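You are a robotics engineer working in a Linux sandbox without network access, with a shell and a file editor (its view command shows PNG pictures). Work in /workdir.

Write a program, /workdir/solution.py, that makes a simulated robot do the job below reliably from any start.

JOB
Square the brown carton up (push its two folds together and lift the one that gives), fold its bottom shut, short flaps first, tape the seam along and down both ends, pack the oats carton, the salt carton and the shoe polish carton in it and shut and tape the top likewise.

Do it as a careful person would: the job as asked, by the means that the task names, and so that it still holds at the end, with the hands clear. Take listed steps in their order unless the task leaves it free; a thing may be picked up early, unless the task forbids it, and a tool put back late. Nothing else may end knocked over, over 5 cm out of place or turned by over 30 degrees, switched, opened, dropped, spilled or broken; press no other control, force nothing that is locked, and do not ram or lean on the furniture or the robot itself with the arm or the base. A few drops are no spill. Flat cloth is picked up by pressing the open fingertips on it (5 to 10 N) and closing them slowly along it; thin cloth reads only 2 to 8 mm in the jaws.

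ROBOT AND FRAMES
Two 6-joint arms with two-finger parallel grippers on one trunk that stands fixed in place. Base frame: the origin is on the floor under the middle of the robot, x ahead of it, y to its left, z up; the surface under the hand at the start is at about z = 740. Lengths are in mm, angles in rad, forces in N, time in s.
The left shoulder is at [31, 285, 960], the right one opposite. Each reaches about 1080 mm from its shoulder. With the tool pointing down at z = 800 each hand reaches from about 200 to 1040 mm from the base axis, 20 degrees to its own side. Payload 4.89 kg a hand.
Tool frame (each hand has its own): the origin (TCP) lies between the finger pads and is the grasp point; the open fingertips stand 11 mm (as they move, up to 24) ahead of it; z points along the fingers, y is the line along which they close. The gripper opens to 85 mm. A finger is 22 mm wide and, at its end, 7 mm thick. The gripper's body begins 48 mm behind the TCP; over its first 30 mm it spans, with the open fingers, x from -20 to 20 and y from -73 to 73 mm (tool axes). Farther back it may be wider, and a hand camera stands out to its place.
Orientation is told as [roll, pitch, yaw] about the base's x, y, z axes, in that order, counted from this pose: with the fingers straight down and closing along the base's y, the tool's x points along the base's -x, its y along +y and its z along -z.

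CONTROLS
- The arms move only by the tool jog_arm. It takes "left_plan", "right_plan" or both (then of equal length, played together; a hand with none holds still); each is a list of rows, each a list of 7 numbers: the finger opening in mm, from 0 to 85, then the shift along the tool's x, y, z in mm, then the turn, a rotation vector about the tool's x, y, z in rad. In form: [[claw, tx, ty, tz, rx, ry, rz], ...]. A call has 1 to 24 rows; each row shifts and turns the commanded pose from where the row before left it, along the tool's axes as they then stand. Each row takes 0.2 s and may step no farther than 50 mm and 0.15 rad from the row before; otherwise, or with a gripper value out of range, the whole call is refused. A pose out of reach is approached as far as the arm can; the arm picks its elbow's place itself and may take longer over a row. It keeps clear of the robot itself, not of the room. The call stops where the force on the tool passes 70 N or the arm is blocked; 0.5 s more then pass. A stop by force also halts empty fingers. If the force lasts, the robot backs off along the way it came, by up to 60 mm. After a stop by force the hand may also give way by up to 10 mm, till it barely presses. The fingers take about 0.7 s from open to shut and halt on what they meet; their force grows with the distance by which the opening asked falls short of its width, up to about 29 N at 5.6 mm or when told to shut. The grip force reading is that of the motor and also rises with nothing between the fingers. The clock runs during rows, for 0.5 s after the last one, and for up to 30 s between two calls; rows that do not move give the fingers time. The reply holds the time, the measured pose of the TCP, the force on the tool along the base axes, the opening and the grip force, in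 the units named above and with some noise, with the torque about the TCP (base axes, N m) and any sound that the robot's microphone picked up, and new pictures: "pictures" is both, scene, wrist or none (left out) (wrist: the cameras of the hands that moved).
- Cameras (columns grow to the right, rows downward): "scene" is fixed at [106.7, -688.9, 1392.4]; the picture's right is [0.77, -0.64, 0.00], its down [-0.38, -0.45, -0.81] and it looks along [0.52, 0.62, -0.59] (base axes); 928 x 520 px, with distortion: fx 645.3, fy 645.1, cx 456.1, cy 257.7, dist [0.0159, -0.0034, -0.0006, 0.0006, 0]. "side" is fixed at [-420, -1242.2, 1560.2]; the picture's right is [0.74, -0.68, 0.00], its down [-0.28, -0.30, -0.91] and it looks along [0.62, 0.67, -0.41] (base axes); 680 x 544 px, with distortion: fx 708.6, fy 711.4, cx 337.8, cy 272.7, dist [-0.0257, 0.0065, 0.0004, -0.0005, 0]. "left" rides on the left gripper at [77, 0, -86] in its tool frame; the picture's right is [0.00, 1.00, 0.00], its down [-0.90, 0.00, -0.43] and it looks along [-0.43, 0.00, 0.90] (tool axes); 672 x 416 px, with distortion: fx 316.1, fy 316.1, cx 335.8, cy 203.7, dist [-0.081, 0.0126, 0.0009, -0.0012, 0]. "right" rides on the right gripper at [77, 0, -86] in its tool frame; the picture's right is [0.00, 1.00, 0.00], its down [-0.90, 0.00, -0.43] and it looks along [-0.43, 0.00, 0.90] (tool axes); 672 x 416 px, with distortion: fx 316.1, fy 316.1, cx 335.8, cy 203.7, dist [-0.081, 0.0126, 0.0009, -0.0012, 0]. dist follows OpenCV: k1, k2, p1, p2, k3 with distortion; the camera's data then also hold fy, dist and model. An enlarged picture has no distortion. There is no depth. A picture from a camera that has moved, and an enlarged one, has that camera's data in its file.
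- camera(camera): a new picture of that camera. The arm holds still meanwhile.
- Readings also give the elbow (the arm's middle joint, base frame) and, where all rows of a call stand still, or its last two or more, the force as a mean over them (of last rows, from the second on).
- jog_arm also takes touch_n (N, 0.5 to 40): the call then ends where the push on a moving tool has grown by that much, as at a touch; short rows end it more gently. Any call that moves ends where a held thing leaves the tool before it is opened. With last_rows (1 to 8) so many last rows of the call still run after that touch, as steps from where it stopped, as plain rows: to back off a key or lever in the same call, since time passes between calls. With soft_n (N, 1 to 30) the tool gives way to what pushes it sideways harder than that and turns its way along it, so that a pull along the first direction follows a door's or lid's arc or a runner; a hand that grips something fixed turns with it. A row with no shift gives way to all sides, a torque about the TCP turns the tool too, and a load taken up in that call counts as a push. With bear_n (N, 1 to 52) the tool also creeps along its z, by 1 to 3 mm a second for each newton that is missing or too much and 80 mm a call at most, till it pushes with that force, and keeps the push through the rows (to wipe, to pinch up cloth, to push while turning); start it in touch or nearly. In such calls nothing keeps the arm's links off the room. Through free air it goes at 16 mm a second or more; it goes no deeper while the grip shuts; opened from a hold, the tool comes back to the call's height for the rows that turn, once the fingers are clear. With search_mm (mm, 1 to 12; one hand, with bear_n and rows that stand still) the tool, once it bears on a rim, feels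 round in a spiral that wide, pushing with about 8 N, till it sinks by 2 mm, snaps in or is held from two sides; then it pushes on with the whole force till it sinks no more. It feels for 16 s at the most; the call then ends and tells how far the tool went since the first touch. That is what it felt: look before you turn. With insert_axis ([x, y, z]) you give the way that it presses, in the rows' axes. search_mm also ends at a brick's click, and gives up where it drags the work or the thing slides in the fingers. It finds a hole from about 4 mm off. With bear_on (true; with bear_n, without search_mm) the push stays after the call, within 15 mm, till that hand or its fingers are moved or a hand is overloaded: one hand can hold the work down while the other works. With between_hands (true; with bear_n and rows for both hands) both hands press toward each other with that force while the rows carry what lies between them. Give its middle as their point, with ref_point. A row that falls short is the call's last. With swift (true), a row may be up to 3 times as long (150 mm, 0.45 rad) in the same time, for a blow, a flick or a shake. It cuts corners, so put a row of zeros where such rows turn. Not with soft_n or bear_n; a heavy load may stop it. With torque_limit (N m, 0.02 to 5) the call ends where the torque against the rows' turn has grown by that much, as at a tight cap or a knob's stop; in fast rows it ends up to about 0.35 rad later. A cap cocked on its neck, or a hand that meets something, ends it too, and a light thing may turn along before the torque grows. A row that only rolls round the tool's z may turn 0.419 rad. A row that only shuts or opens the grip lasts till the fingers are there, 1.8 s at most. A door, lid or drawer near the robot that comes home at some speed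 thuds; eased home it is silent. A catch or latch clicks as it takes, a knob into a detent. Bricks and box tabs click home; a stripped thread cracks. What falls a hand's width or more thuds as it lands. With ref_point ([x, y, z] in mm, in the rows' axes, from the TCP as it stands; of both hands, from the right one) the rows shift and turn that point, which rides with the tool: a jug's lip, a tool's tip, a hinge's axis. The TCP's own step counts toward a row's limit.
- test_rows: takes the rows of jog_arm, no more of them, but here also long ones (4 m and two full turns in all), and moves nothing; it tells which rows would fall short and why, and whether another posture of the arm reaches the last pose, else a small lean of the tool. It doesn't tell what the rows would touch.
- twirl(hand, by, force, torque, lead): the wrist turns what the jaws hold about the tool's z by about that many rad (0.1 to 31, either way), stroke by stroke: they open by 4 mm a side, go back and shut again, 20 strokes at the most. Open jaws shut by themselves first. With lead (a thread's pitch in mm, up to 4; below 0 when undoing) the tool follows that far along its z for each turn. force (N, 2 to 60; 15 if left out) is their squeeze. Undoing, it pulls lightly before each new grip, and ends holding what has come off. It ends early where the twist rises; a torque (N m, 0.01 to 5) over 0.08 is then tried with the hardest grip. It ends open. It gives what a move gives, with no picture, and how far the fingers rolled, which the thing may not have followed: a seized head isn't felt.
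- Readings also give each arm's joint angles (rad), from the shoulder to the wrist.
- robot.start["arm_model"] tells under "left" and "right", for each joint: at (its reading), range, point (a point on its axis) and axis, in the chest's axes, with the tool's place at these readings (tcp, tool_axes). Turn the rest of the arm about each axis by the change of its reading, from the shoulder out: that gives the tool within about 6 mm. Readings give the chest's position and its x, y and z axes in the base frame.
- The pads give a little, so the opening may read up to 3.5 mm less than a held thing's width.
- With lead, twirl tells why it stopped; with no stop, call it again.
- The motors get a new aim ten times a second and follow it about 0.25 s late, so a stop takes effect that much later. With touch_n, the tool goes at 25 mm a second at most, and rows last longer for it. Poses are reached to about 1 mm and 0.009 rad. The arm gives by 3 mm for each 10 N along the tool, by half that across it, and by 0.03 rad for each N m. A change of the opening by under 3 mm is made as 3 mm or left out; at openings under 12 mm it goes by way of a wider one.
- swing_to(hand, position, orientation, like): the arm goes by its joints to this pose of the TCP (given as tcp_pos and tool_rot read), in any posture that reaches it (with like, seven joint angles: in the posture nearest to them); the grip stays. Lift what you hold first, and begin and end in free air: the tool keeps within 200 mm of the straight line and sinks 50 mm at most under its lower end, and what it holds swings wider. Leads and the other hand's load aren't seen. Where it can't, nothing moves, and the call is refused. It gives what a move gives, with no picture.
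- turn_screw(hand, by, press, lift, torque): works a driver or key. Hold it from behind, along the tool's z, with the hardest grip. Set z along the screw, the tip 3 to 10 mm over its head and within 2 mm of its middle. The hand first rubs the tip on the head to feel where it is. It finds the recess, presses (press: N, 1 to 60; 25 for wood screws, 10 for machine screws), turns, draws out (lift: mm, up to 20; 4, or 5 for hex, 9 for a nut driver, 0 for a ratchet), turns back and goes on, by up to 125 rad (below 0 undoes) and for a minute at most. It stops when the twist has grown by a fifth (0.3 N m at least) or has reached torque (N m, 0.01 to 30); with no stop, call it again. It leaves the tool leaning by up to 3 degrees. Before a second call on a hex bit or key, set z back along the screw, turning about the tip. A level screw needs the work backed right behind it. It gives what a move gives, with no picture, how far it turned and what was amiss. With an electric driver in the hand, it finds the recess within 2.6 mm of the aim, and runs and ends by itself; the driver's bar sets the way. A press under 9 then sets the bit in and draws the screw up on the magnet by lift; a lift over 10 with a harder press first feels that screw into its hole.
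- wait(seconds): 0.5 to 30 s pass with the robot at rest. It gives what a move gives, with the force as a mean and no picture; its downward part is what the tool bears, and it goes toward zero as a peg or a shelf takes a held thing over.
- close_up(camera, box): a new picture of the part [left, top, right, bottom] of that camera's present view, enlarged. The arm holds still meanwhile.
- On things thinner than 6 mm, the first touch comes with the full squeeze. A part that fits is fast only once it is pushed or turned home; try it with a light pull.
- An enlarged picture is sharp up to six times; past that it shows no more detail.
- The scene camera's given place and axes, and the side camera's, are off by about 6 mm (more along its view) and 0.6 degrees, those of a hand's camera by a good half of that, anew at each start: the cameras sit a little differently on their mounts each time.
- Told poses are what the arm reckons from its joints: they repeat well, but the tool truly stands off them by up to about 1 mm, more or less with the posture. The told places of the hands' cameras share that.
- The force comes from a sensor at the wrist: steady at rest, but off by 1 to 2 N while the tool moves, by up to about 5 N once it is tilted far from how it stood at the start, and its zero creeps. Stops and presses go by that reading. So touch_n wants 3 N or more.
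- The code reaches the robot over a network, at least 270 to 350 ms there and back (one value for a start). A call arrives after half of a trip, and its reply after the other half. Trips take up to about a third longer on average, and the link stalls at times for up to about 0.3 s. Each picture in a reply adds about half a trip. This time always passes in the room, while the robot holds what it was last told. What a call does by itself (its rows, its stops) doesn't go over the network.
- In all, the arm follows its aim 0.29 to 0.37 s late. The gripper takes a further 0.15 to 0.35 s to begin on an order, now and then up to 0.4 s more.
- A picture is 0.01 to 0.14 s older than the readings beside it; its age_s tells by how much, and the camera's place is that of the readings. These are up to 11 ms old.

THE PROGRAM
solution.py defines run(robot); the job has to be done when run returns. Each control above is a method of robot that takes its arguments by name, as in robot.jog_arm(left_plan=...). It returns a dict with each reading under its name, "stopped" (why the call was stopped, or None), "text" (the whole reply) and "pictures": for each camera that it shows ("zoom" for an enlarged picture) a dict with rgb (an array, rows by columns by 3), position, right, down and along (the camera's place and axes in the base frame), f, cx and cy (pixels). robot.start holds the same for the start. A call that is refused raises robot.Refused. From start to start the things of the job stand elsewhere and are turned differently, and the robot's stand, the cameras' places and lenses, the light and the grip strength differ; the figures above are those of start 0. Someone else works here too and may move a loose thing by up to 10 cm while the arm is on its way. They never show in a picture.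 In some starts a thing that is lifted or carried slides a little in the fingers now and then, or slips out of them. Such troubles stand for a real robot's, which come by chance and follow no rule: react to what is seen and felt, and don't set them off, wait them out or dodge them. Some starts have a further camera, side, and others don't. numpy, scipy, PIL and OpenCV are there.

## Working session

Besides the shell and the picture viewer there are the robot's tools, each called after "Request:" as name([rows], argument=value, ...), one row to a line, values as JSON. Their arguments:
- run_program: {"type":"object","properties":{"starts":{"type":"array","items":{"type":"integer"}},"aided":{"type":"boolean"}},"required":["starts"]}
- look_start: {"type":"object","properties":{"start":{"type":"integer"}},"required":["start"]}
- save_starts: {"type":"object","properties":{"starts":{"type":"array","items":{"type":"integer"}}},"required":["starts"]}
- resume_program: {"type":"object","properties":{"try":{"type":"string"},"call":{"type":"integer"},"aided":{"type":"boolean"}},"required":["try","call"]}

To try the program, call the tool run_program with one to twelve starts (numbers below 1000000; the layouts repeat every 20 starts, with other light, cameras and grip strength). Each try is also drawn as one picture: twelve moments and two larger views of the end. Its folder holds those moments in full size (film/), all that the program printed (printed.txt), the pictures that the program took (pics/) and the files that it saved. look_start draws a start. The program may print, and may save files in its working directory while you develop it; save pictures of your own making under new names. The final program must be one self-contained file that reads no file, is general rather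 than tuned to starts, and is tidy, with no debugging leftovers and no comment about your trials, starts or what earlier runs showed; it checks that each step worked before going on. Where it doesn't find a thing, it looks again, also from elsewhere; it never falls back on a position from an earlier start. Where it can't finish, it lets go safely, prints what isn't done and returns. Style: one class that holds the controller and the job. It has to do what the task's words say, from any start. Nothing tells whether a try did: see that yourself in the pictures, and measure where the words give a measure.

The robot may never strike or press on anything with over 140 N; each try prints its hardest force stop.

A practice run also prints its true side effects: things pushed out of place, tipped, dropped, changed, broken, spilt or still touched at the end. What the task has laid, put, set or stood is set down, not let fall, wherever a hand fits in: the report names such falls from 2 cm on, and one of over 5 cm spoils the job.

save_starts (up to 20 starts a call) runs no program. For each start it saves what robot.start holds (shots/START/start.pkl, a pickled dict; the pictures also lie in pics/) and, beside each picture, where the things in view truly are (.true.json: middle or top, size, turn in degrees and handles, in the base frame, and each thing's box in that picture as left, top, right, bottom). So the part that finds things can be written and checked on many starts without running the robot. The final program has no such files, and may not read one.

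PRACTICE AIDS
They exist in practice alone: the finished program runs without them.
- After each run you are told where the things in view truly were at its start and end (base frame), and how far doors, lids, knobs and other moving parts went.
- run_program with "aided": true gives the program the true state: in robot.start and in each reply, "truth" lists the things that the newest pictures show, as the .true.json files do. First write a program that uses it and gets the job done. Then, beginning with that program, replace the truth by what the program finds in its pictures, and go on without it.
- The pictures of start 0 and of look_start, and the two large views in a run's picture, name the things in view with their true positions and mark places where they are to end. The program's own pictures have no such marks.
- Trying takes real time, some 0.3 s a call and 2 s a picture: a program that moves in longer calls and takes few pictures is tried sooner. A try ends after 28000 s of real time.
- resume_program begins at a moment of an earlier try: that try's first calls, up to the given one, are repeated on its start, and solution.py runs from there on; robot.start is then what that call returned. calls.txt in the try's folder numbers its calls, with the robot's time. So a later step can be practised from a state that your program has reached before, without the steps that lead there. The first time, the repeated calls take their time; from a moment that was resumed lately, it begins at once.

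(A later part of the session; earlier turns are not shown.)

Request:
run_program(starts=[120,121,128,129,130,131,132,133], aided=true)

```text
start 120: the program ran to its end; ended at 679 s after 259 calls; force stops 0; side effects: none; picture: runs/047_start120/film.png
truly, at the start (base frame, mm): brown carton middle [553.0, -139.0, 742.0], turned -83.0 degrees; oats carton middle [715.0, 93.0, 760.0], turned 119.0 degrees; brown carton inside top [509.0, -145.0, 828.0], turned -83.0 degrees; salt carton middle [513.0, 136.0, 758.0], turned -109.0 degrees; shoe polish carton middle [421.0, 36.0, 755.0], turned -93.0 degrees; brown carton back wall middle [574.0, -308.0, 752.0], turned to 178.0 degrees (shut 90.0, open 0.0); brown carton right wall middle [579.0, -343.0, 745.0], turned to 2.0 degrees (shut 90.0, open 0.0); brown carton back top flap middle [668.0, -296.0, 752.0], turned to 0.0 degrees (shut 90.0, open 0.0); brown carton right top flap middle [668.0, -331.0, 745.0], turned to -0.0 degrees (shut 90.0, open 0.0); brown carton back bottom flap middle [481.0, -319.0, 752.0], turned to 0.0 degrees (shut 90.0, open 0.0); brown carton right bottom flap middle [490.0, -354.0, 745.0], turned to -0.0 degrees (shut 90.0, open 0.0); seven tile middle [610.0, 360.0, 777.0], turned -90.0 degrees; leaflet middle [835.0, -231.0, 873.0], turned -89.0 degrees; brown carton front top flap middle [646.0, -127.0, 742.0], turned to 0.0 degrees (shut 90.0, open 0.0); brown carton left wall middle [549.0, -104.0, 749.0], turned to 2.0 degrees (shut 90.0, open 0.0); brown carton front bottom flap middle [460.0, -151.0, 742.0], turned to 0.0 degrees (shut 90.0, open 0.0)
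truly, at the end (base frame, mm): brown carton middle [599.0, -195.0, 792.0], turned -45.0 degrees; oats carton middle [485.0, -197.0, 767.0], turned 33.0 degrees; brown carton inside top [538.0, -256.0, 748.0], turned -45.0 degrees; salt carton middle [600.0, -309.0, 765.0], turned 62.0 degrees; shoe polish carton middle [421.0, 36.0, 755.0], turned -93.0 degrees; brown carton left wall middle [452.0, -170.0, 793.0], turned to 89.8 degrees (shut 90.0, open 0.0); brown carton left top flap middle [452.0, -170.0, 882.0], turned to -0.0 degrees (shut 90.0, open 0.0); brown carton left bottom flap middle [482.0, -201.0, 746.0], turned to 89.7 degrees (shut 90.0, open 0.0); brown carton front top flap middle [600.0, -194.0, 886.0], turned to -1.3 degrees (shut 90.0, open 0.0); brown carton front bottom flap middle [568.0, -225.0, 742.0], turned to 89.9 degrees (shut 90.0, open 0.0); brown carton back top flap middle [477.0, -317.0, 887.0], turned to 0.7 degrees (shut 90.0, open 0.0); brown carton back bottom flap middle [507.0, -287.0, 742.0], turned to 89.9 degrees (shut 90.0, open 0.0); brown carton back wall middle [477.0, -318.0, 793.0], turned to 90.2 degrees (shut 90.0, open 0.0); eight tile middle [540.0, 360.0, 777.0], turned -90.0 degrees; brown carton right top flap middle [624.0, -342.0, 882.0], turned to -0.0 degrees (shut 90.0, open 0.0); brown carton right bottom flap middle [593.0, -312.0, 746.0], turned to 89.7 degrees (shut 90.0, open 0.0)
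truly, parts that move: brown carton back wall turns from 90 (shut) to 0 (open) degrees: 178 at the start, 50.6 to 178 on the way, 90.2 at the end; brown carton right wall turns from 90 (shut) to 0 (open) degrees: 2 at the start, 2 to 129.4 on the way, 89.8 at the end; brown carton back top flap turns from 90 (shut) to 0 (open) degrees: 0 at the start, -0.2 to 1 on the way, 0.7 at the end; brown carton right top flap turns from 90 (shut) to 0 (open) degrees: -0 at the start, -0 to -0 on the way, -0 at the end; brown carton back bottom flap turns from 90 (shut) to 0 (open) degrees: 0 at the start, 0 to 90.3 on the way, 89.9 at the end; brown carton right bottom flap turns from 90 (shut) to 0 (open) degrees: -0 at the start, -0 to 96.3 on the way, 89.7 at the end; brown carton front top flap turns from 90 (shut) to 0 (open) degrees: 0 at the start, -1.3 to 1.2 on the way, -1.3 at the end; brown carton left wall turns from 90 (shut) to 0 (open) degrees: 2 at the start, 2 to 129.4 on the way, 89.8 at the end
9; 26; 40; 63; 140; 164; [259 take_good<pack_good: the shoe polish carton could not be taken] FAILED ['pack', 'pack_good', 'take_good']

start 121: the program ran to its end; ended at 748 s after 278 calls; force stops 0; side effects: none; picture: runs/047_start121/film.png
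truly, at the start (base frame, mm): brown carton middle [650.0, -183.0, 742.0], turned -81.0 degrees; oats carton middle [666.0, -10.0, 760.0], turned 177.0 degrees; brown carton inside top [606.0, -190.0, 828.0], turned -81.0 degrees; salt carton middle [691.0, 111.0, 758.0], turned -3.0 degrees; shoe polish carton middle [841.0, -98.0, 755.0], turned -175.0 degrees; brown carton back bottom flap middle [584.0, -365.0, 752.0], turned to 0.0 degrees (shut 90.0, open 0.0); brown carton right bottom flap middle [593.0, -399.0, 745.0], turned to -0.0 degrees (shut 90.0, open 0.0); brown carton back wall middle [677.0, -351.0, 752.0], turned to 178.0 degrees (shut 90.0, open 0.0); brown carton right wall middle [682.0, -386.0, 745.0], turned to 2.0 degrees (shut 90.0, open 0.0); brown carton front bottom flap middle [558.0, -197.0, 742.0], turned to 0.0 degrees (shut 90.0, open 0.0); brown carton left bottom flap middle [556.0, -162.0, 749.0], turned to 0.0 degrees (shut 90.0, open 0.0); brown carton back top flap middle [769.0, -336.0, 752.0], turned to 0.0 degrees (shut 90.0, open 0.0); brown carton right top flap middle [771.0, -372.0, 745.0], turned to -0.0 degrees (shut 90.0, open 0.0); brown carton left wall middle [645.0, -148.0, 749.0], turned to 2.0 degrees (shut 90.0, open 0.0); eight tile middle [690.0, 360.0, 777.0], turned -90.0 degrees; red tape gun middle [772.0, -585.0, 769.0], turned 22.0 degrees
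truly, at the end (base frame, mm): brown carton middle [681.0, -167.0, 792.0], turned -45.0 degrees; oats carton middle [559.0, -174.0, 767.0], turned 39.0 degrees; brown carton inside top [620.0, -228.0, 748.0], turned -45.0 degrees; salt carton middle [680.0, -286.0, 765.0], turned -123.0 degrees; shoe polish carton middle [841.0, -98.0, 755.0], turned -175.0 degrees; leaflet middle [1025.0, -217.0, 873.0], turned -85.0 degrees; brown carton front top flap middle [681.0, -166.0, 886.0], turned to -0.0 degrees (shut 90.0, open 0.0); brown carton front bottom flap middle [650.0, -197.0, 742.0], turned to 89.8 degrees (shut 90.0, open 0.0); brown carton right wall middle [706.0, -314.0, 793.0], turned to 89.9 degrees (shut 90.0, open 0.0); brown carton right top flap middle [707.0, -314.0, 883.0], turned to -0.0 degrees (shut 90.0, open 0.0); brown carton right bottom flap middle [676.0, -284.0, 746.0], turned to 89.7 degrees (shut 90.0, open 0.0); brown carton left top flap middle [533.0, -143.0, 883.0], turned to 0.0 degrees (shut 90.0, open 0.0); brown carton left bottom flap middle [564.0, -173.0, 746.0], turned to 89.7 degrees (shut 90.0, open 0.0); brown carton back bottom flap middle [589.0, -260.0, 742.0], turned to 89.8 degrees (shut 90.0, open 0.0); brown carton left wall middle [533.0, -143.0, 793.0], turned to 89.9 degrees (shut 90.0, open 0.0); brown carton back wall middle [559.0, -290.0, 793.0], turned to 90.1 degrees (shut 90.0, open 0.0)
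truly, parts that move: brown carton back bottom flap turns from 90 (shut) to 0 (open) degrees: 0 at the start, 0 to 90.3 on the way, 89.8 at the end; brown carton right bottom flap turns from 90 (shut) to 0 (open) degrees: -0 at the start, -0 to 96.8 on the way, 89.7 at the end; brown carton back wall turns from 90 (shut) to 0 (open) degrees: 178 at the start, 51 to 178 on the way, 90.1 at the end; brown carton right wall turns from 90 (shut) to 0 (open) degrees: 2 at the start, 2 to 129 on the way, 89.9 at the end; brown carton front bottom flap turns from 90 (shut) to 0 (open) degrees: 0 at the start, -0.5 to 90.3 on the way, 89.8 at the end; brown carton left bottom flap turns from 90 (shut) to 0 (open) degrees: 0 at the start, 0 to 96.1 on the way, 89.7 at the end; brown carton back top flap turns from 90 (shut) to 0 (open) degrees: 0 at the start, -0.1 to 1 on the way, 0.9 at the end; brown carton right top flap turns from 90 (shut) to 0 (open) degrees: -0 at the start, -0 to -0 on the way, -0 at the end
9; 33; 47; 70; 149; 173; [278 take_good<pack_good: the shoe polish carton could not be taken] FAILED ['pack', 'pack_good', 'take_good']

start 128: the program ran to its end; ended at 555 s after 208 calls; force stops 0; side effects: none; picture: runs/047_start128/film.png
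truly, at the start (base frame, mm): brown carton middle [578.0, -122.0, 742.0], turned -102.0 degrees; oats carton middle [595.0, 112.0, 760.0], turned 172.0 degrees; brown carton inside top [535.0, -112.0, 828.0], turned -102.0 degrees; salt carton middle [618.0, 214.0, 758.0], turned -138.0 degrees; shoe polish carton middle [472.0, 100.0, 755.0], turned -74.0 degrees; brown carton back bottom flap middle [452.0, -269.0, 752.0], turned to 0.0 degrees (shut 90.0, open 0.0); brown carton back wall middle [544.0, -288.0, 752.0], turned to 178.0 degrees (shut 90.0, open 0.0); brown carton right bottom flap middle [448.0, -304.0, 745.0], turned to -0.0 degrees (shut 90.0, open 0.0); brown carton right wall middle [537.0, -322.0, 745.0], turned to 2.0 degrees (shut 90.0, open 0.0); brown carton back top flap middle [636.0, -307.0, 752.0], turned to 0.0 degrees (shut 90.0, open 0.0); seven tile middle [660.0, 460.0, 777.0], turned -90.0 degrees; eight tile middle [590.0, 460.0, 777.0], turned -90.0 degrees; brown carton front bottom flap middle [486.0, -102.0, 742.0], turned to 0.0 degrees (shut 90.0, open 0.0); brown carton right top flap middle [625.0, -341.0, 745.0], turned to -0.0 degrees (shut 90.0, open 0.0); brown carton left bottom flap middle [497.0, -69.0, 749.0], turned to 0.0 degrees (shut 90.0, open 0.0); brown carton left wall middle [585.0, -87.0, 749.0], turned to 2.0 degrees (shut 90.0, open 0.0)
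truly, at the end (base frame, mm): brown carton middle [642.0, -189.0, 792.0], turned -45.0 degrees; oats carton middle [595.0, 112.0, 760.0], turned 172.0 degrees; brown carton inside top [581.0, -250.0, 748.0], turned -45.0 degrees; salt carton middle [618.0, 214.0, 758.0], turned -138.0 degrees; shoe polish carton middle [472.0, 100.0, 755.0], turned -74.0 degrees; brown carton left wall middle [495.0, -164.0, 793.0], turned to 89.8 degrees (shut 90.0, open 0.0); brown carton back top flap middle [520.0, -311.0, 887.0], turned to 0.5 degrees (shut 90.0, open 0.0); brown carton left top flap middle [495.0, -164.0, 883.0], turned to -0.0 degrees (shut 90.0, open 0.0); brown carton front top flap middle [642.0, -189.0, 886.0], turned to 0.4 degrees (shut 90.0, open 0.0); brown carton left bottom flap middle [525.0, -195.0, 746.0], turned to 89.7 degrees (shut 90.0, open 0.0); brown carton front bottom flap middle [612.0, -220.0, 742.0], turned to 89.9 degrees (shut 90.0, open 0.0); eight tile middle [590.0, 460.0, 777.0], turned -90.0 degrees; brown carton right top flap middle [667.0, -337.0, 883.0], turned to -0.0 degrees (shut 90.0, open 0.0); brown carton back wall middle [519.0, -312.0, 793.0], turned to 90.2 degrees (shut 90.0, open 0.0); three tile middle [590.0, 510.0, 777.0], turned -90.0 degrees; brown carton back bottom flap middle [550.0, -281.0, 742.0], turned to 89.8 degrees (shut 90.0, open 0.0)
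truly, parts that move: brown carton back bottom flap turns from 90 (shut) to 0 (open) degrees: 0 at the start, 0 to 90.3 on the way, 89.8 at the end; brown carton back wall turns from 90 (shut) to 0 (open) degrees: 178 at the start, 50.8 to 178 on the way, 90.2 at the end; brown carton right bottom flap turns from 90 (shut) to 0 (open) degrees: -0 at the start, -0 to 98.2 on the way, 89.7 at the end; brown carton right wall turns from 90 (shut) to 0 (open) degrees: 2 at the start, 2 to 129.2 on the way, 89.8 at the end; brown carton back top flap turns from 90 (shut) to 0 (open) degrees: 0 at the start, -0.4 to 0.7 on the way, 0.5 at the end; brown carton front bottom flap turns from 90 (shut) to 0 (open) degrees: 0 at the start, -0.5 to 90.3 on the way, 89.9 at the end; brown carton right top flap turns from 90 (shut) to 0 (open) degrees: -0 at the start, -0 to -0 on the way, -0 at the end; brown carton left bottom flap turns from 90 (shut) to 0 (open) degrees: 0 at the start, 0 to 97.3 on the way, 89.7 at the end
9; 26; 40; 63; 138; 162; [208 take_good<pack_good: the oats carton could not be taken] FAILED ['pack', 'pack_good', 'take_good']

start 129: the program ran to its end; ended at 695 s after 259 calls; force stops 0; side effects: none; picture: runs/047_start129/film.png
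truly, at the start (base frame, mm): brown carton middle [587.0, -87.0, 742.0], turned -88.0 degrees; oats carton middle [748.0, 194.0, 760.0], turned 175.0 degrees; brown carton inside top [542.0, -88.0, 828.0], turned -88.0 degrees; salt carton middle [589.0, 142.0, 758.0], turned -57.0 degrees; shoe polish carton middle [475.0, 185.0, 755.0], turned 145.0 degrees; brown carton back bottom flap middle [499.0, -260.0, 752.0], turned to 0.0 degrees (shut 90.0, open 0.0); brown carton back wall middle [593.0, -256.0, 752.0], turned to 178.0 degrees (shut 90.0, open 0.0); brown carton front bottom flap middle [493.0, -90.0, 742.0], turned to 0.0 degrees (shut 90.0, open 0.0); brown carton right bottom flap middle [505.0, -295.0, 745.0], turned to -0.0 degrees (shut 90.0, open 0.0); brown carton left bottom flap middle [495.0, -55.0, 749.0], turned to 0.0 degrees (shut 90.0, open 0.0); brown carton right wall middle [594.0, -292.0, 745.0], turned to 2.0 degrees (shut 90.0, open 0.0); brown carton left wall middle [585.0, -51.0, 749.0], turned to 2.0 degrees (shut 90.0, open 0.0); seven tile middle [660.0, 460.0, 777.0], turned -90.0 degrees; brown carton back top flap middle [687.0, -253.0, 752.0], turned to 0.0 degrees (shut 90.0, open 0.0); eight tile middle [590.0, 460.0, 777.0], turned -90.0 degrees; brown carton front top flap middle [680.0, -83.0, 742.0], turned to 0.0 degrees (shut 90.0, open 0.0)
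truly, at the end (base frame, mm): brown carton middle [661.0, -118.0, 793.0], turned -45.0 degrees; oats carton middle [541.0, -124.0, 767.0], turned 35.0 degrees; brown carton inside top [600.0, -180.0, 748.0], turned -45.0 degrees; salt carton middle [658.0, -244.0, 765.0], turned -130.0 degrees; shoe polish carton middle [475.0, 185.0, 755.0], turned 145.0 degrees; brown carton left wall middle [513.0, -94.0, 793.0], turned to 89.7 degrees (shut 90.0, open 0.0); brown carton left top flap middle [513.0, -94.0, 883.0], turned to -0.0 degrees (shut 90.0, open 0.0); brown carton back top flap middle [539.0, -242.0, 886.0], turned to 0.9 degrees (shut 90.0, open 0.0); eight tile middle [590.0, 460.0, 777.0], turned -90.0 degrees; brown carton left bottom flap middle [544.0, -125.0, 746.0], turned to 89.7 degrees (shut 90.0, open 0.0); seven tile middle [660.0, 460.0, 777.0], turned -90.0 degrees; brown carton front top flap middle [661.0, -119.0, 887.0], turned to 0.1 degrees (shut 90.0, open 0.0); three tile middle [590.0, 510.0, 777.0], turned -90.0 degrees; brown carton front bottom flap middle [631.0, -149.0, 742.0], turned to 89.9 degrees (shut 90.0, open 0.0); brown carton right top flap middle [686.0, -266.0, 883.0], turned to -0.0 degrees (shut 90.0, open 0.0); six tile middle [660.0, 510.0, 777.0], turned -90.0 degrees
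truly, parts that move: brown carton back bottom flap turns from 90 (shut) to 0 (open) degrees: 0 at the start, 0 to 90.3 on the way, 89.9 at the end; brown carton back wall turns from 90 (shut) to 0 (open) degrees: 178 at the start, 50.8 to 178 on the way, 90.3 at the end; brown carton front bottom flap turns from 90 (shut) to 0 (open) degrees: 0 at the start, -0.5 to 90.3 on the way, 89.9 at the end; brown carton right bottom flap turns from 90 (shut) to 0 (open) degrees: -0 at the start, -0 to 97.8 on the way, 89.7 at the end; brown carton left bottom flap turns from 90 (shut) to 0 (open) degrees: 0 at the start, 0 to 96.5 on the way, 89.7 at the end; brown carton right wall turns from 90 (shut) to 0 (open) degrees: 2 at the start, 2 to 129.2 on the way, 89.7 at the end; brown carton left wall turns from 90 (shut) to 0 (open) degrees: 2 at the start, 2 to 129.2 on the way, 89.7 at the end; brown carton back top flap turns from 90 (shut) to 0 (open) degrees: 0 at the start, -0.4 to 1 on the way, 0.9 at the end
9; 26; 40; 63; 140; 164; [259 take_good<pack_good: the shoe polish carton could not be taken] FAILED ['pack', 'pack_good', 'take_good']

start 130: the program ran to its end; ended at 543 s after 204 calls; force stops 0; side effects: none; picture: runs/047_start130/film.png
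truly, at the start (base frame, mm): brown carton middle [486.0, -155.0, 742.0], turned -87.0 degrees; oats carton middle [675.0, 183.0, 760.0], turned -1.0 degrees; brown carton inside top [441.0, -158.0, 828.0], turned -87.0 degrees; salt carton middle [546.0, 59.0, 758.0], turned -14.0 degrees; shoe polish carton middle [420.0, 172.0, 755.0], turned -84.0 degrees; brown carton back wall middle [494.0, -325.0, 752.0], turned to 178.0 degrees (shut 90.0, open 0.0); brown carton left wall middle [484.0, -120.0, 749.0], turned to 2.0 degrees (shut 90.0, open 0.0); brown carton front top flap middle [579.0, -151.0, 742.0], turned to 0.0 degrees (shut 90.0, open 0.0); brown carton back top flap middle [588.0, -320.0, 752.0], turned to 0.0 degrees (shut 90.0, open 0.0); brown carton left top flap middle [574.0, -116.0, 749.0], turned to 0.0 degrees (shut 90.0, open 0.0); brown carton right wall middle [496.0, -360.0, 745.0], turned to 2.0 degrees (shut 90.0, open 0.0); brown carton front bottom flap middle [392.0, -160.0, 742.0], turned to 0.0 degrees (shut 90.0, open 0.0); brown carton back bottom flap middle [401.0, -330.0, 752.0], turned to 0.0 degrees (shut 90.0, open 0.0); brown carton left bottom flap middle [394.0, -125.0, 749.0], turned to 0.0 degrees (shut 90.0, open 0.0); brown carton right top flap middle [586.0, -356.0, 745.0], turned to -0.0 degrees (shut 90.0, open 0.0); brown carton right bottom flap middle [406.0, -365.0, 745.0], turned to -0.0 degrees (shut 90.0, open 0.0)
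truly, at the end (base frame, mm): brown carton middle [631.0, -119.0, 792.0], turned -45.0 degrees; oats carton middle [675.0, 183.0, 760.0], turned -1.0 degrees; brown carton inside top [570.0, -180.0, 748.0], turned -45.0 degrees; salt carton middle [527.0, 106.0, 758.0], turned -16.0 degrees; shoe polish carton middle [420.0, 172.0, 755.0], turned -84.0 degrees; seven tile middle [610.0, 410.0, 777.0], turned -90.0 degrees; eight tile middle [540.0, 410.0, 777.0], turned -90.0 degrees; six tile middle [610.0, 460.0, 777.0], turned -90.0 degrees; brown carton back top flap middle [509.0, -241.0, 887.0], turned to 0.8 degrees (shut 90.0, open 0.0); brown carton front top flap middle [631.0, -119.0, 886.0], turned to 0.4 degrees (shut 90.0, open 0.0); three tile middle [540.0, 460.0, 777.0], turned -90.0 degrees; five tile middle [610.0, 510.0, 777.0], turned -90.0 degrees; brown carton left wall middle [484.0, -94.0, 793.0], turned to 89.7 degrees (shut 90.0, open 0.0); brown carton left top flap middle [484.0, -94.0, 883.0], turned to -0.0 degrees (shut 90.0, open 0.0); brown carton front bottom flap middle [601.0, -149.0, 742.0], turned to 89.9 degrees (shut 90.0, open 0.0); leaflet middle [881.0, -122.0, 873.0], turned -99.0 degrees
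truly, parts that move: brown carton back wall turns from 90 (shut) to 0 (open) degrees: 178 at the start, 50.6 to 178 on the way, 90.3 at the end; brown carton left wall turns from 90 (shut) to 0 (open) degrees: 2 at the start, 2 to 129.4 on the way, 89.7 at the end; brown carton front top flap turns from 90 (shut) to 0 (open) degrees: 0 at the start, 0 to 1.4 on the way, 0.4 at the end; brown carton back top flap turns from 90 (shut) to 0 (open) degrees: 0 at the start, -0.4 to 0.9 on the way, 0.8 at the end; brown carton left top flap turns from 90 (shut) to 0 (open) degrees: 0 at the start, 0 to 0 on the way, -0 at the end; brown carton right wall turns from 90 (shut) to 0 (open) degrees: 2 at the start, 2 to 129.4 on the way, 89.7 at the end; brown carton front bottom flap turns from 90 (shut) to 0 (open) degrees: 0 at the start, -0.5 to 90.3 on the way, 89.9 at the end; brown carton back bottom flap turns from 90 (shut) to 0 (open) degrees: 0 at the start, 0 to 90.3 on the way, 89.8 at the end
9; 26; 40; 63; 134; 158; [204 take_good<pack_good: the oats carton could not be taken] FAILED ['pack', 'pack_good', 'take_good']

start 131: the program ran to its end; ended at 626 s after 235 calls; force stops 0; side effects: none; picture: runs/047_start131/film.png
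truly, at the start (base frame, mm): brown carton middle [651.0, 4.0, 742.0], turned -99.0 degrees; oats carton middle [809.0, 238.0, 760.0], turned -31.0 degrees; brown carton inside top [607.0, 11.0, 828.0], turned -99.0 degrees; salt carton middle [456.0, 143.0, 758.0], turned 148.0 degrees; shoe polish carton middle [577.0, 305.0, 755.0], turned -152.0 degrees; brown carton back bottom flap middle [532.0, -149.0, 752.0], turned to 0.0 degrees (shut 90.0, open 0.0); brown carton right bottom flap middle [531.0, -185.0, 745.0], turned to -0.0 degrees (shut 90.0, open 0.0); brown carton back wall middle [625.0, -164.0, 752.0], turned to 178.0 degrees (shut 90.0, open 0.0); brown carton right wall middle [619.0, -199.0, 745.0], turned to 2.0 degrees (shut 90.0, open 0.0); brown carton back top flap middle [718.0, -178.0, 752.0], turned to 0.0 degrees (shut 90.0, open 0.0); brown carton front bottom flap middle [558.0, 18.0, 742.0], turned to 0.0 degrees (shut 90.0, open 0.0); brown carton right top flap middle [708.0, -212.0, 745.0], turned to -0.0 degrees (shut 90.0, open 0.0); brown carton left bottom flap middle [567.0, 53.0, 749.0], turned to 0.0 degrees (shut 90.0, open 0.0); brown carton left wall middle [656.0, 39.0, 749.0], turned to 2.0 degrees (shut 90.0, open 0.0); eight tile middle [590.0, 510.0, 777.0], turned -90.0 degrees; brown carton front top flap middle [744.0, -10.0, 742.0], turned to 0.0 degrees (shut 90.0, open 0.0)
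truly, at the end (base frame, mm): brown carton middle [660.0, -97.0, 792.0], turned -45.0 degrees; oats carton middle [544.0, -100.0, 767.0], turned -147.0 degrees; brown carton inside top [599.0, -158.0, 748.0], turned -45.0 degrees; salt carton middle [456.0, 143.0, 758.0], turned 148.0 degrees; shoe polish carton middle [577.0, 305.0, 755.0], turned -152.0 degrees; brown carton left wall middle [512.0, -72.0, 793.0], turned to 89.9 degrees (shut 90.0, open 0.0); brown carton left top flap middle [513.0, -72.0, 883.0], turned to -0.0 degrees (shut 90.0, open 0.0); brown carton left bottom flap middle [543.0, -103.0, 746.0], turned to 89.7 degrees (shut 90.0, open 0.0); brown carton back top flap middle [538.0, -219.0, 887.0], turned to 0.3 degrees (shut 90.0, open 0.0); brown carton front top flap middle [660.0, -97.0, 886.0], turned to 0.8 degrees (shut 90.0, open 0.0); brown carton front bottom flap middle [629.0, -128.0, 742.0], turned to 89.9 degrees (shut 90.0, open 0.0); brown carton back bottom flap middle [568.0, -189.0, 742.0], turned to 89.8 degrees (shut 90.0, open 0.0); brown carton back wall middle [537.0, -220.0, 793.0], turned to 90.1 degrees (shut 90.0, open 0.0); brown carton right top flap middle [685.0, -244.0, 883.0], turned to -0.0 degrees (shut 90.0, open 0.0); eight tile middle [590.0, 510.0, 777.0], turned -90.0 degrees; brown carton right bottom flap middle [654.0, -214.0, 746.0], turned to 89.7 degrees (shut 90.0, open 0.0)
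truly, parts that move: brown carton back bottom flap turns from 90 (shut) to 0 (open) degrees: 0 at the start, 0 to 90.3 on the way, 89.8 at the end; brown carton right bottom flap turns from 90 (shut) to 0 (open) degrees: -0 at the start, -0 to 96.3 on the way, 89.7 at the end; brown carton back wall turns from 90 (shut) to 0 (open) degrees: 178 at the start, 50.8 to 178 on the way, 90.1 at the end; brown carton right wall turns from 90 (shut) to 0 (open) degrees: 2 at the start, 2 to 129.2 on the way, 89.9 at the end; brown carton back top flap turns from 90 (shut) to 0 (open) degrees: 0 at the start, -0.1 to 0.6 on the way, 0.3 at the end; brown carton front bottom flap turns from 90 (shut) to 0 (open) degrees: 0 at the start, -0.7 to 90.3 on the way, 89.9 at the end; brown carton right top flap turns from 90 (shut) to 0 (open) degrees: -0 at the start, -0 to -0 on the way, -0 at the end; brown carton left bottom flap turns from 90 (shut) to 0 (open) degrees: 0 at the start, 0 to 95.9 on the way, 89.7 at the end
9; 26; 40; 63; 141; 165; [235 take_good<pack_good: the salt carton could not be taken] FAILED ['pack', 'pack_good', 'take_good']

start 132: the program ran to its end; ended at 749 s after 268 calls; force stops 0; side effects: none; picture: runs/047_start132/film.png
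truly, at the start (base frame, mm): brown carton middle [595.0, -130.0, 742.0], turned -90.0 degrees; oats carton middle [731.0, 108.0, 760.0], turned -9.0 degrees; brown carton inside top [550.0, -130.0, 828.0], turned -90.0 degrees; salt carton middle [596.0, 176.0, 758.0], turned 69.0 degrees; shoe polish carton middle [440.0, 84.0, 755.0], turned -153.0 degrees; brown carton back top flap middle [689.0, -300.0, 752.0], turned to 0.0 degrees (shut 90.0, open 0.0); eight tile middle [590.0, 410.0, 777.0], turned -90.0 degrees; brown carton right top flap middle [685.0, -335.0, 745.0], turned to -0.0 degrees (shut 90.0, open 0.0); brown carton back wall middle [595.0, -300.0, 752.0], turned to 178.0 degrees (shut 90.0, open 0.0); brown carton right wall middle [595.0, -335.0, 745.0], turned to 2.0 degrees (shut 90.0, open 0.0); seven tile middle [660.0, 410.0, 777.0], turned -90.0 degrees; three tile middle [590.0, 460.0, 777.0], turned -90.0 degrees; brown carton back bottom flap middle [501.0, -300.0, 752.0], turned to 0.0 degrees (shut 90.0, open 0.0); brown carton right bottom flap middle [505.0, -335.0, 745.0], turned to -0.0 degrees (shut 90.0, open 0.0); brown carton front top flap middle [689.0, -130.0, 742.0], turned to 0.0 degrees (shut 90.0, open 0.0); brown carton left bottom flap middle [505.0, -95.0, 749.0], turned to 0.0 degrees (shut 90.0, open 0.0)
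truly, at the end (base frame, mm): brown carton middle [663.0, -118.0, 792.0], turned -45.0 degrees; oats carton middle [539.0, -123.0, 767.0], turned -142.0 degrees; brown carton inside top [601.0, -180.0, 748.0], turned -45.0 degrees; salt carton middle [662.0, -233.0, 765.0], turned -116.0 degrees; shoe polish carton middle [440.0, 84.0, 755.0], turned -153.0 degrees; brown carton left wall middle [515.0, -94.0, 793.0], turned to 89.8 degrees (shut 90.0, open 0.0); brown carton left top flap middle [515.0, -93.0, 883.0], turned to -0.0 degrees (shut 90.0, open 0.0); brown carton left bottom flap middle [546.0, -124.0, 746.0], turned to 89.7 degrees (shut 90.0, open 0.0); brown carton front top flap middle [662.0, -118.0, 886.0], turned to 0.7 degrees (shut 90.0, open 0.0); brown carton back top flap middle [540.0, -241.0, 887.0], turned to 0.7 degrees (shut 90.0, open 0.0); brown carton front bottom flap middle [632.0, -149.0, 742.0], turned to 89.9 degrees (shut 90.0, open 0.0); brown carton back bottom flap middle [570.0, -211.0, 742.0], turned to 89.8 degrees (shut 90.0, open 0.0); brown carton back wall middle [540.0, -241.0, 793.0], turned to 90.2 degrees (shut 90.0, open 0.0); eight tile middle [590.0, 410.0, 777.0], turned -90.0 degrees; brown carton right top flap middle [688.0, -266.0, 883.0], turned to -0.0 degrees (shut 90.0, open 0.0); seven tile middle [660.0, 410.0, 777.0], turned -90.0 degrees
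truly, parts that move: brown carton back top flap turns from 90 (shut) to 0 (open) degrees: 0 at the start, -0.3 to 0.9 on the way, 0.7 at the end; brown carton right top flap turns from 90 (shut) to 0 (open) degrees: -0 at the start, -0 to -0 on the way, -0 at the end; brown carton back wall turns from 90 (shut) to 0 (open) degrees: 178 at the start, 50.8 to 178 on the way, 90.2 at the end; brown carton right wall turns from 90 (shut) to 0 (open) degrees: 2 at the start, 2 to 129.2 on the way, 89.8 at the end; brown carton back bottom flap turns from 90 (shut) to 0 (open) degrees: 0 at the start, 0 to 90.3 on the way, 89.8 at the end; brown carton right bottom flap turns from 90 (shut) to 0 (open) degrees: -0 at the start, -0 to 97 on the way, 89.7 at the end; brown carton front top flap turns from 90 (shut) to 0 (open) degrees: 0 at the start, 0 to 1.4 on the way, 0.7 at the end; brown carton left bottom flap turns from 90 (shut) to 0 (open) degrees: 0 at the start, 0 to 95.7 on the way, 89.7 at the end
9; 26; 40; 63; 139; 163; [197 aside] [268 take_good<pack_good: the shoe polish carton could not be taken] FAILED ['pack', 'pack_good', 'take_good']

start 133: the program ran to its end; ended at 783 s after 298 calls; force stops 0; side effects: none; picture: runs/047_start133/film.png
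truly, at the start (base frame, mm): brown carton middle [696.0, -116.0, 742.0], turned -101.0 degrees; oats carton middle [725.0, 64.0, 760.0], turned 171.0 degrees; brown carton inside top [652.0, -108.0, 828.0], turned -101.0 degrees; salt carton middle [657.0, 202.0, 758.0], turned 77.0 degrees; shoe polish carton middle [877.0, 122.0, 755.0], turned -116.0 degrees; brown carton back bottom flap middle [572.0, -265.0, 752.0], turned to 0.0 degrees (shut 90.0, open 0.0); brown carton right bottom flap middle [570.0, -301.0, 745.0], turned to -0.0 degrees (shut 90.0, open 0.0); brown carton back wall middle [664.0, -283.0, 752.0], turned to 178.0 degrees (shut 90.0, open 0.0); brown carton right wall middle [658.0, -317.0, 745.0], turned to 2.0 degrees (shut 90.0, open 0.0); brown carton front bottom flap middle [603.0, -98.0, 742.0], turned to 0.0 degrees (shut 90.0, open 0.0); brown carton left bottom flap middle [614.0, -65.0, 749.0], turned to 0.0 degrees (shut 90.0, open 0.0); brown carton back top flap middle [757.0, -300.0, 752.0], turned to 0.0 degrees (shut 90.0, open 0.0); brown carton right top flap middle [746.0, -334.0, 745.0], turned to -0.0 degrees (shut 90.0, open 0.0); brown carton left wall middle [702.0, -81.0, 749.0], turned to 2.0 degrees (shut 90.0, open 0.0); eight tile middle [690.0, 410.0, 777.0], turned -90.0 degrees; brown carton front top flap middle [788.0, -133.0, 742.0], turned to 0.0 degrees (shut 90.0, open 0.0)
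truly, at the end (base frame, mm): brown carton middle [711.0, -119.0, 793.0], turned -45.0 degrees; oats carton middle [725.0, 64.0, 760.0], turned 171.0 degrees; brown carton inside top [650.0, -180.0, 748.0], turned -45.0 degrees; salt carton middle [657.0, 202.0, 758.0], turned 77.0 degrees; shoe polish carton middle [877.0, 122.0, 755.0], turned -116.0 degrees; brown carton front top flap middle [711.0, -119.0, 887.0], turned to 0.2 degrees (shut 90.0, open 0.0); brown carton front bottom flap middle [681.0, -149.0, 742.0], turned to 89.7 degrees (shut 90.0, open 0.0); brown carton left wall middle [564.0, -95.0, 793.0], turned to 89.9 degrees (shut 90.0, open 0.0); brown carton left top flap middle [563.0, -95.0, 883.0], turned to 0.0 degrees (shut 90.0, open 0.0); brown carton left bottom flap middle [594.0, -125.0, 746.0], turned to 89.7 degrees (shut 90.0, open 0.0); brown carton back top flap middle [589.0, -242.0, 886.0], turned to 0.9 degrees (shut 90.0, open 0.0); brown carton back bottom flap middle [619.0, -211.0, 742.0], turned to 89.8 degrees (shut 90.0, open 0.0); brown carton right bottom flap middle [706.0, -236.0, 746.0], turned to 89.7 degrees (shut 90.0, open 0.0); brown carton right wall middle [736.0, -266.0, 793.0], turned to 89.9 degrees (shut 90.0, open 0.0); brown carton right top flap middle [736.0, -267.0, 883.0], turned to -0.0 degrees (shut 90.0, open 0.0); brown carton back wall middle [589.0, -242.0, 792.0], turned to 90.1 degrees (shut 90.0, open 0.0)
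truly, parts that move: brown carton back bottom flap turns from 90 (shut) to 0 (open) degrees: 0 at the start, 0 to 90.3 on the way, 89.8 at the end; brown carton right bottom flap turns from 90 (shut) to 0 (open) degrees: -0 at the start, -0 to 97.7 on the way, 89.7 at the end; brown carton back wall turns from 90 (shut) to 0 (open) degrees: 178 at the start, 50.6 to 178 on the way, 90.1 at the end; brown carton right wall turns from 90 (shut) to 0 (open) degrees: 2 at the start, 2 to 129.4 on the way, 89.9 at the end; brown carton front bottom flap turns from 90 (shut) to 0 (open) degrees: 0 at the start, -0.6 to 90.3 on the way, 89.7 at the end; brown carton left bottom flap turns from 90 (shut) to 0 (open) degrees: 0 at the start, 0 to 96.1 on the way, 89.7 at the end; brown carton back top flap turns from 90 (shut) to 0 (open) degrees: 0 at the start, -0.7 to 0.9 on the way, 0.9 at the end; brown carton right top flap turns from 90 (shut) to 0 (open) degrees: -0 at the start, -0 to -0 on the way, -0 at the end
9; 33; 47; 70; [146 no tape] 228; 252; [298 take_good<pack_good: the oats carton could not be taken] FAILED ['pack', 'pack_good', 'take_good']
```

```bash
cd /workdir; wc -l src/*.py; ls runs | tail -20
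```

```text
  167 src/a_head.py
  156 src/b_move.py
  368 src/c_see.py
  168 src/d_square.py
   79 src/e_flaps.py
  144 src/f_gun.py
  121 src/g_tape.py
  133 src/h_pack.py
 1336 total
042_start114
043_start108
044_start108
045_start108
046_start120
046_start121
046_start122
046_start123
046_start124
046_start125
046_start126
046_start127
047_start120
047_start121
047_start128
047_start129
047_start130
047_start131
047_start132
047_start133
```

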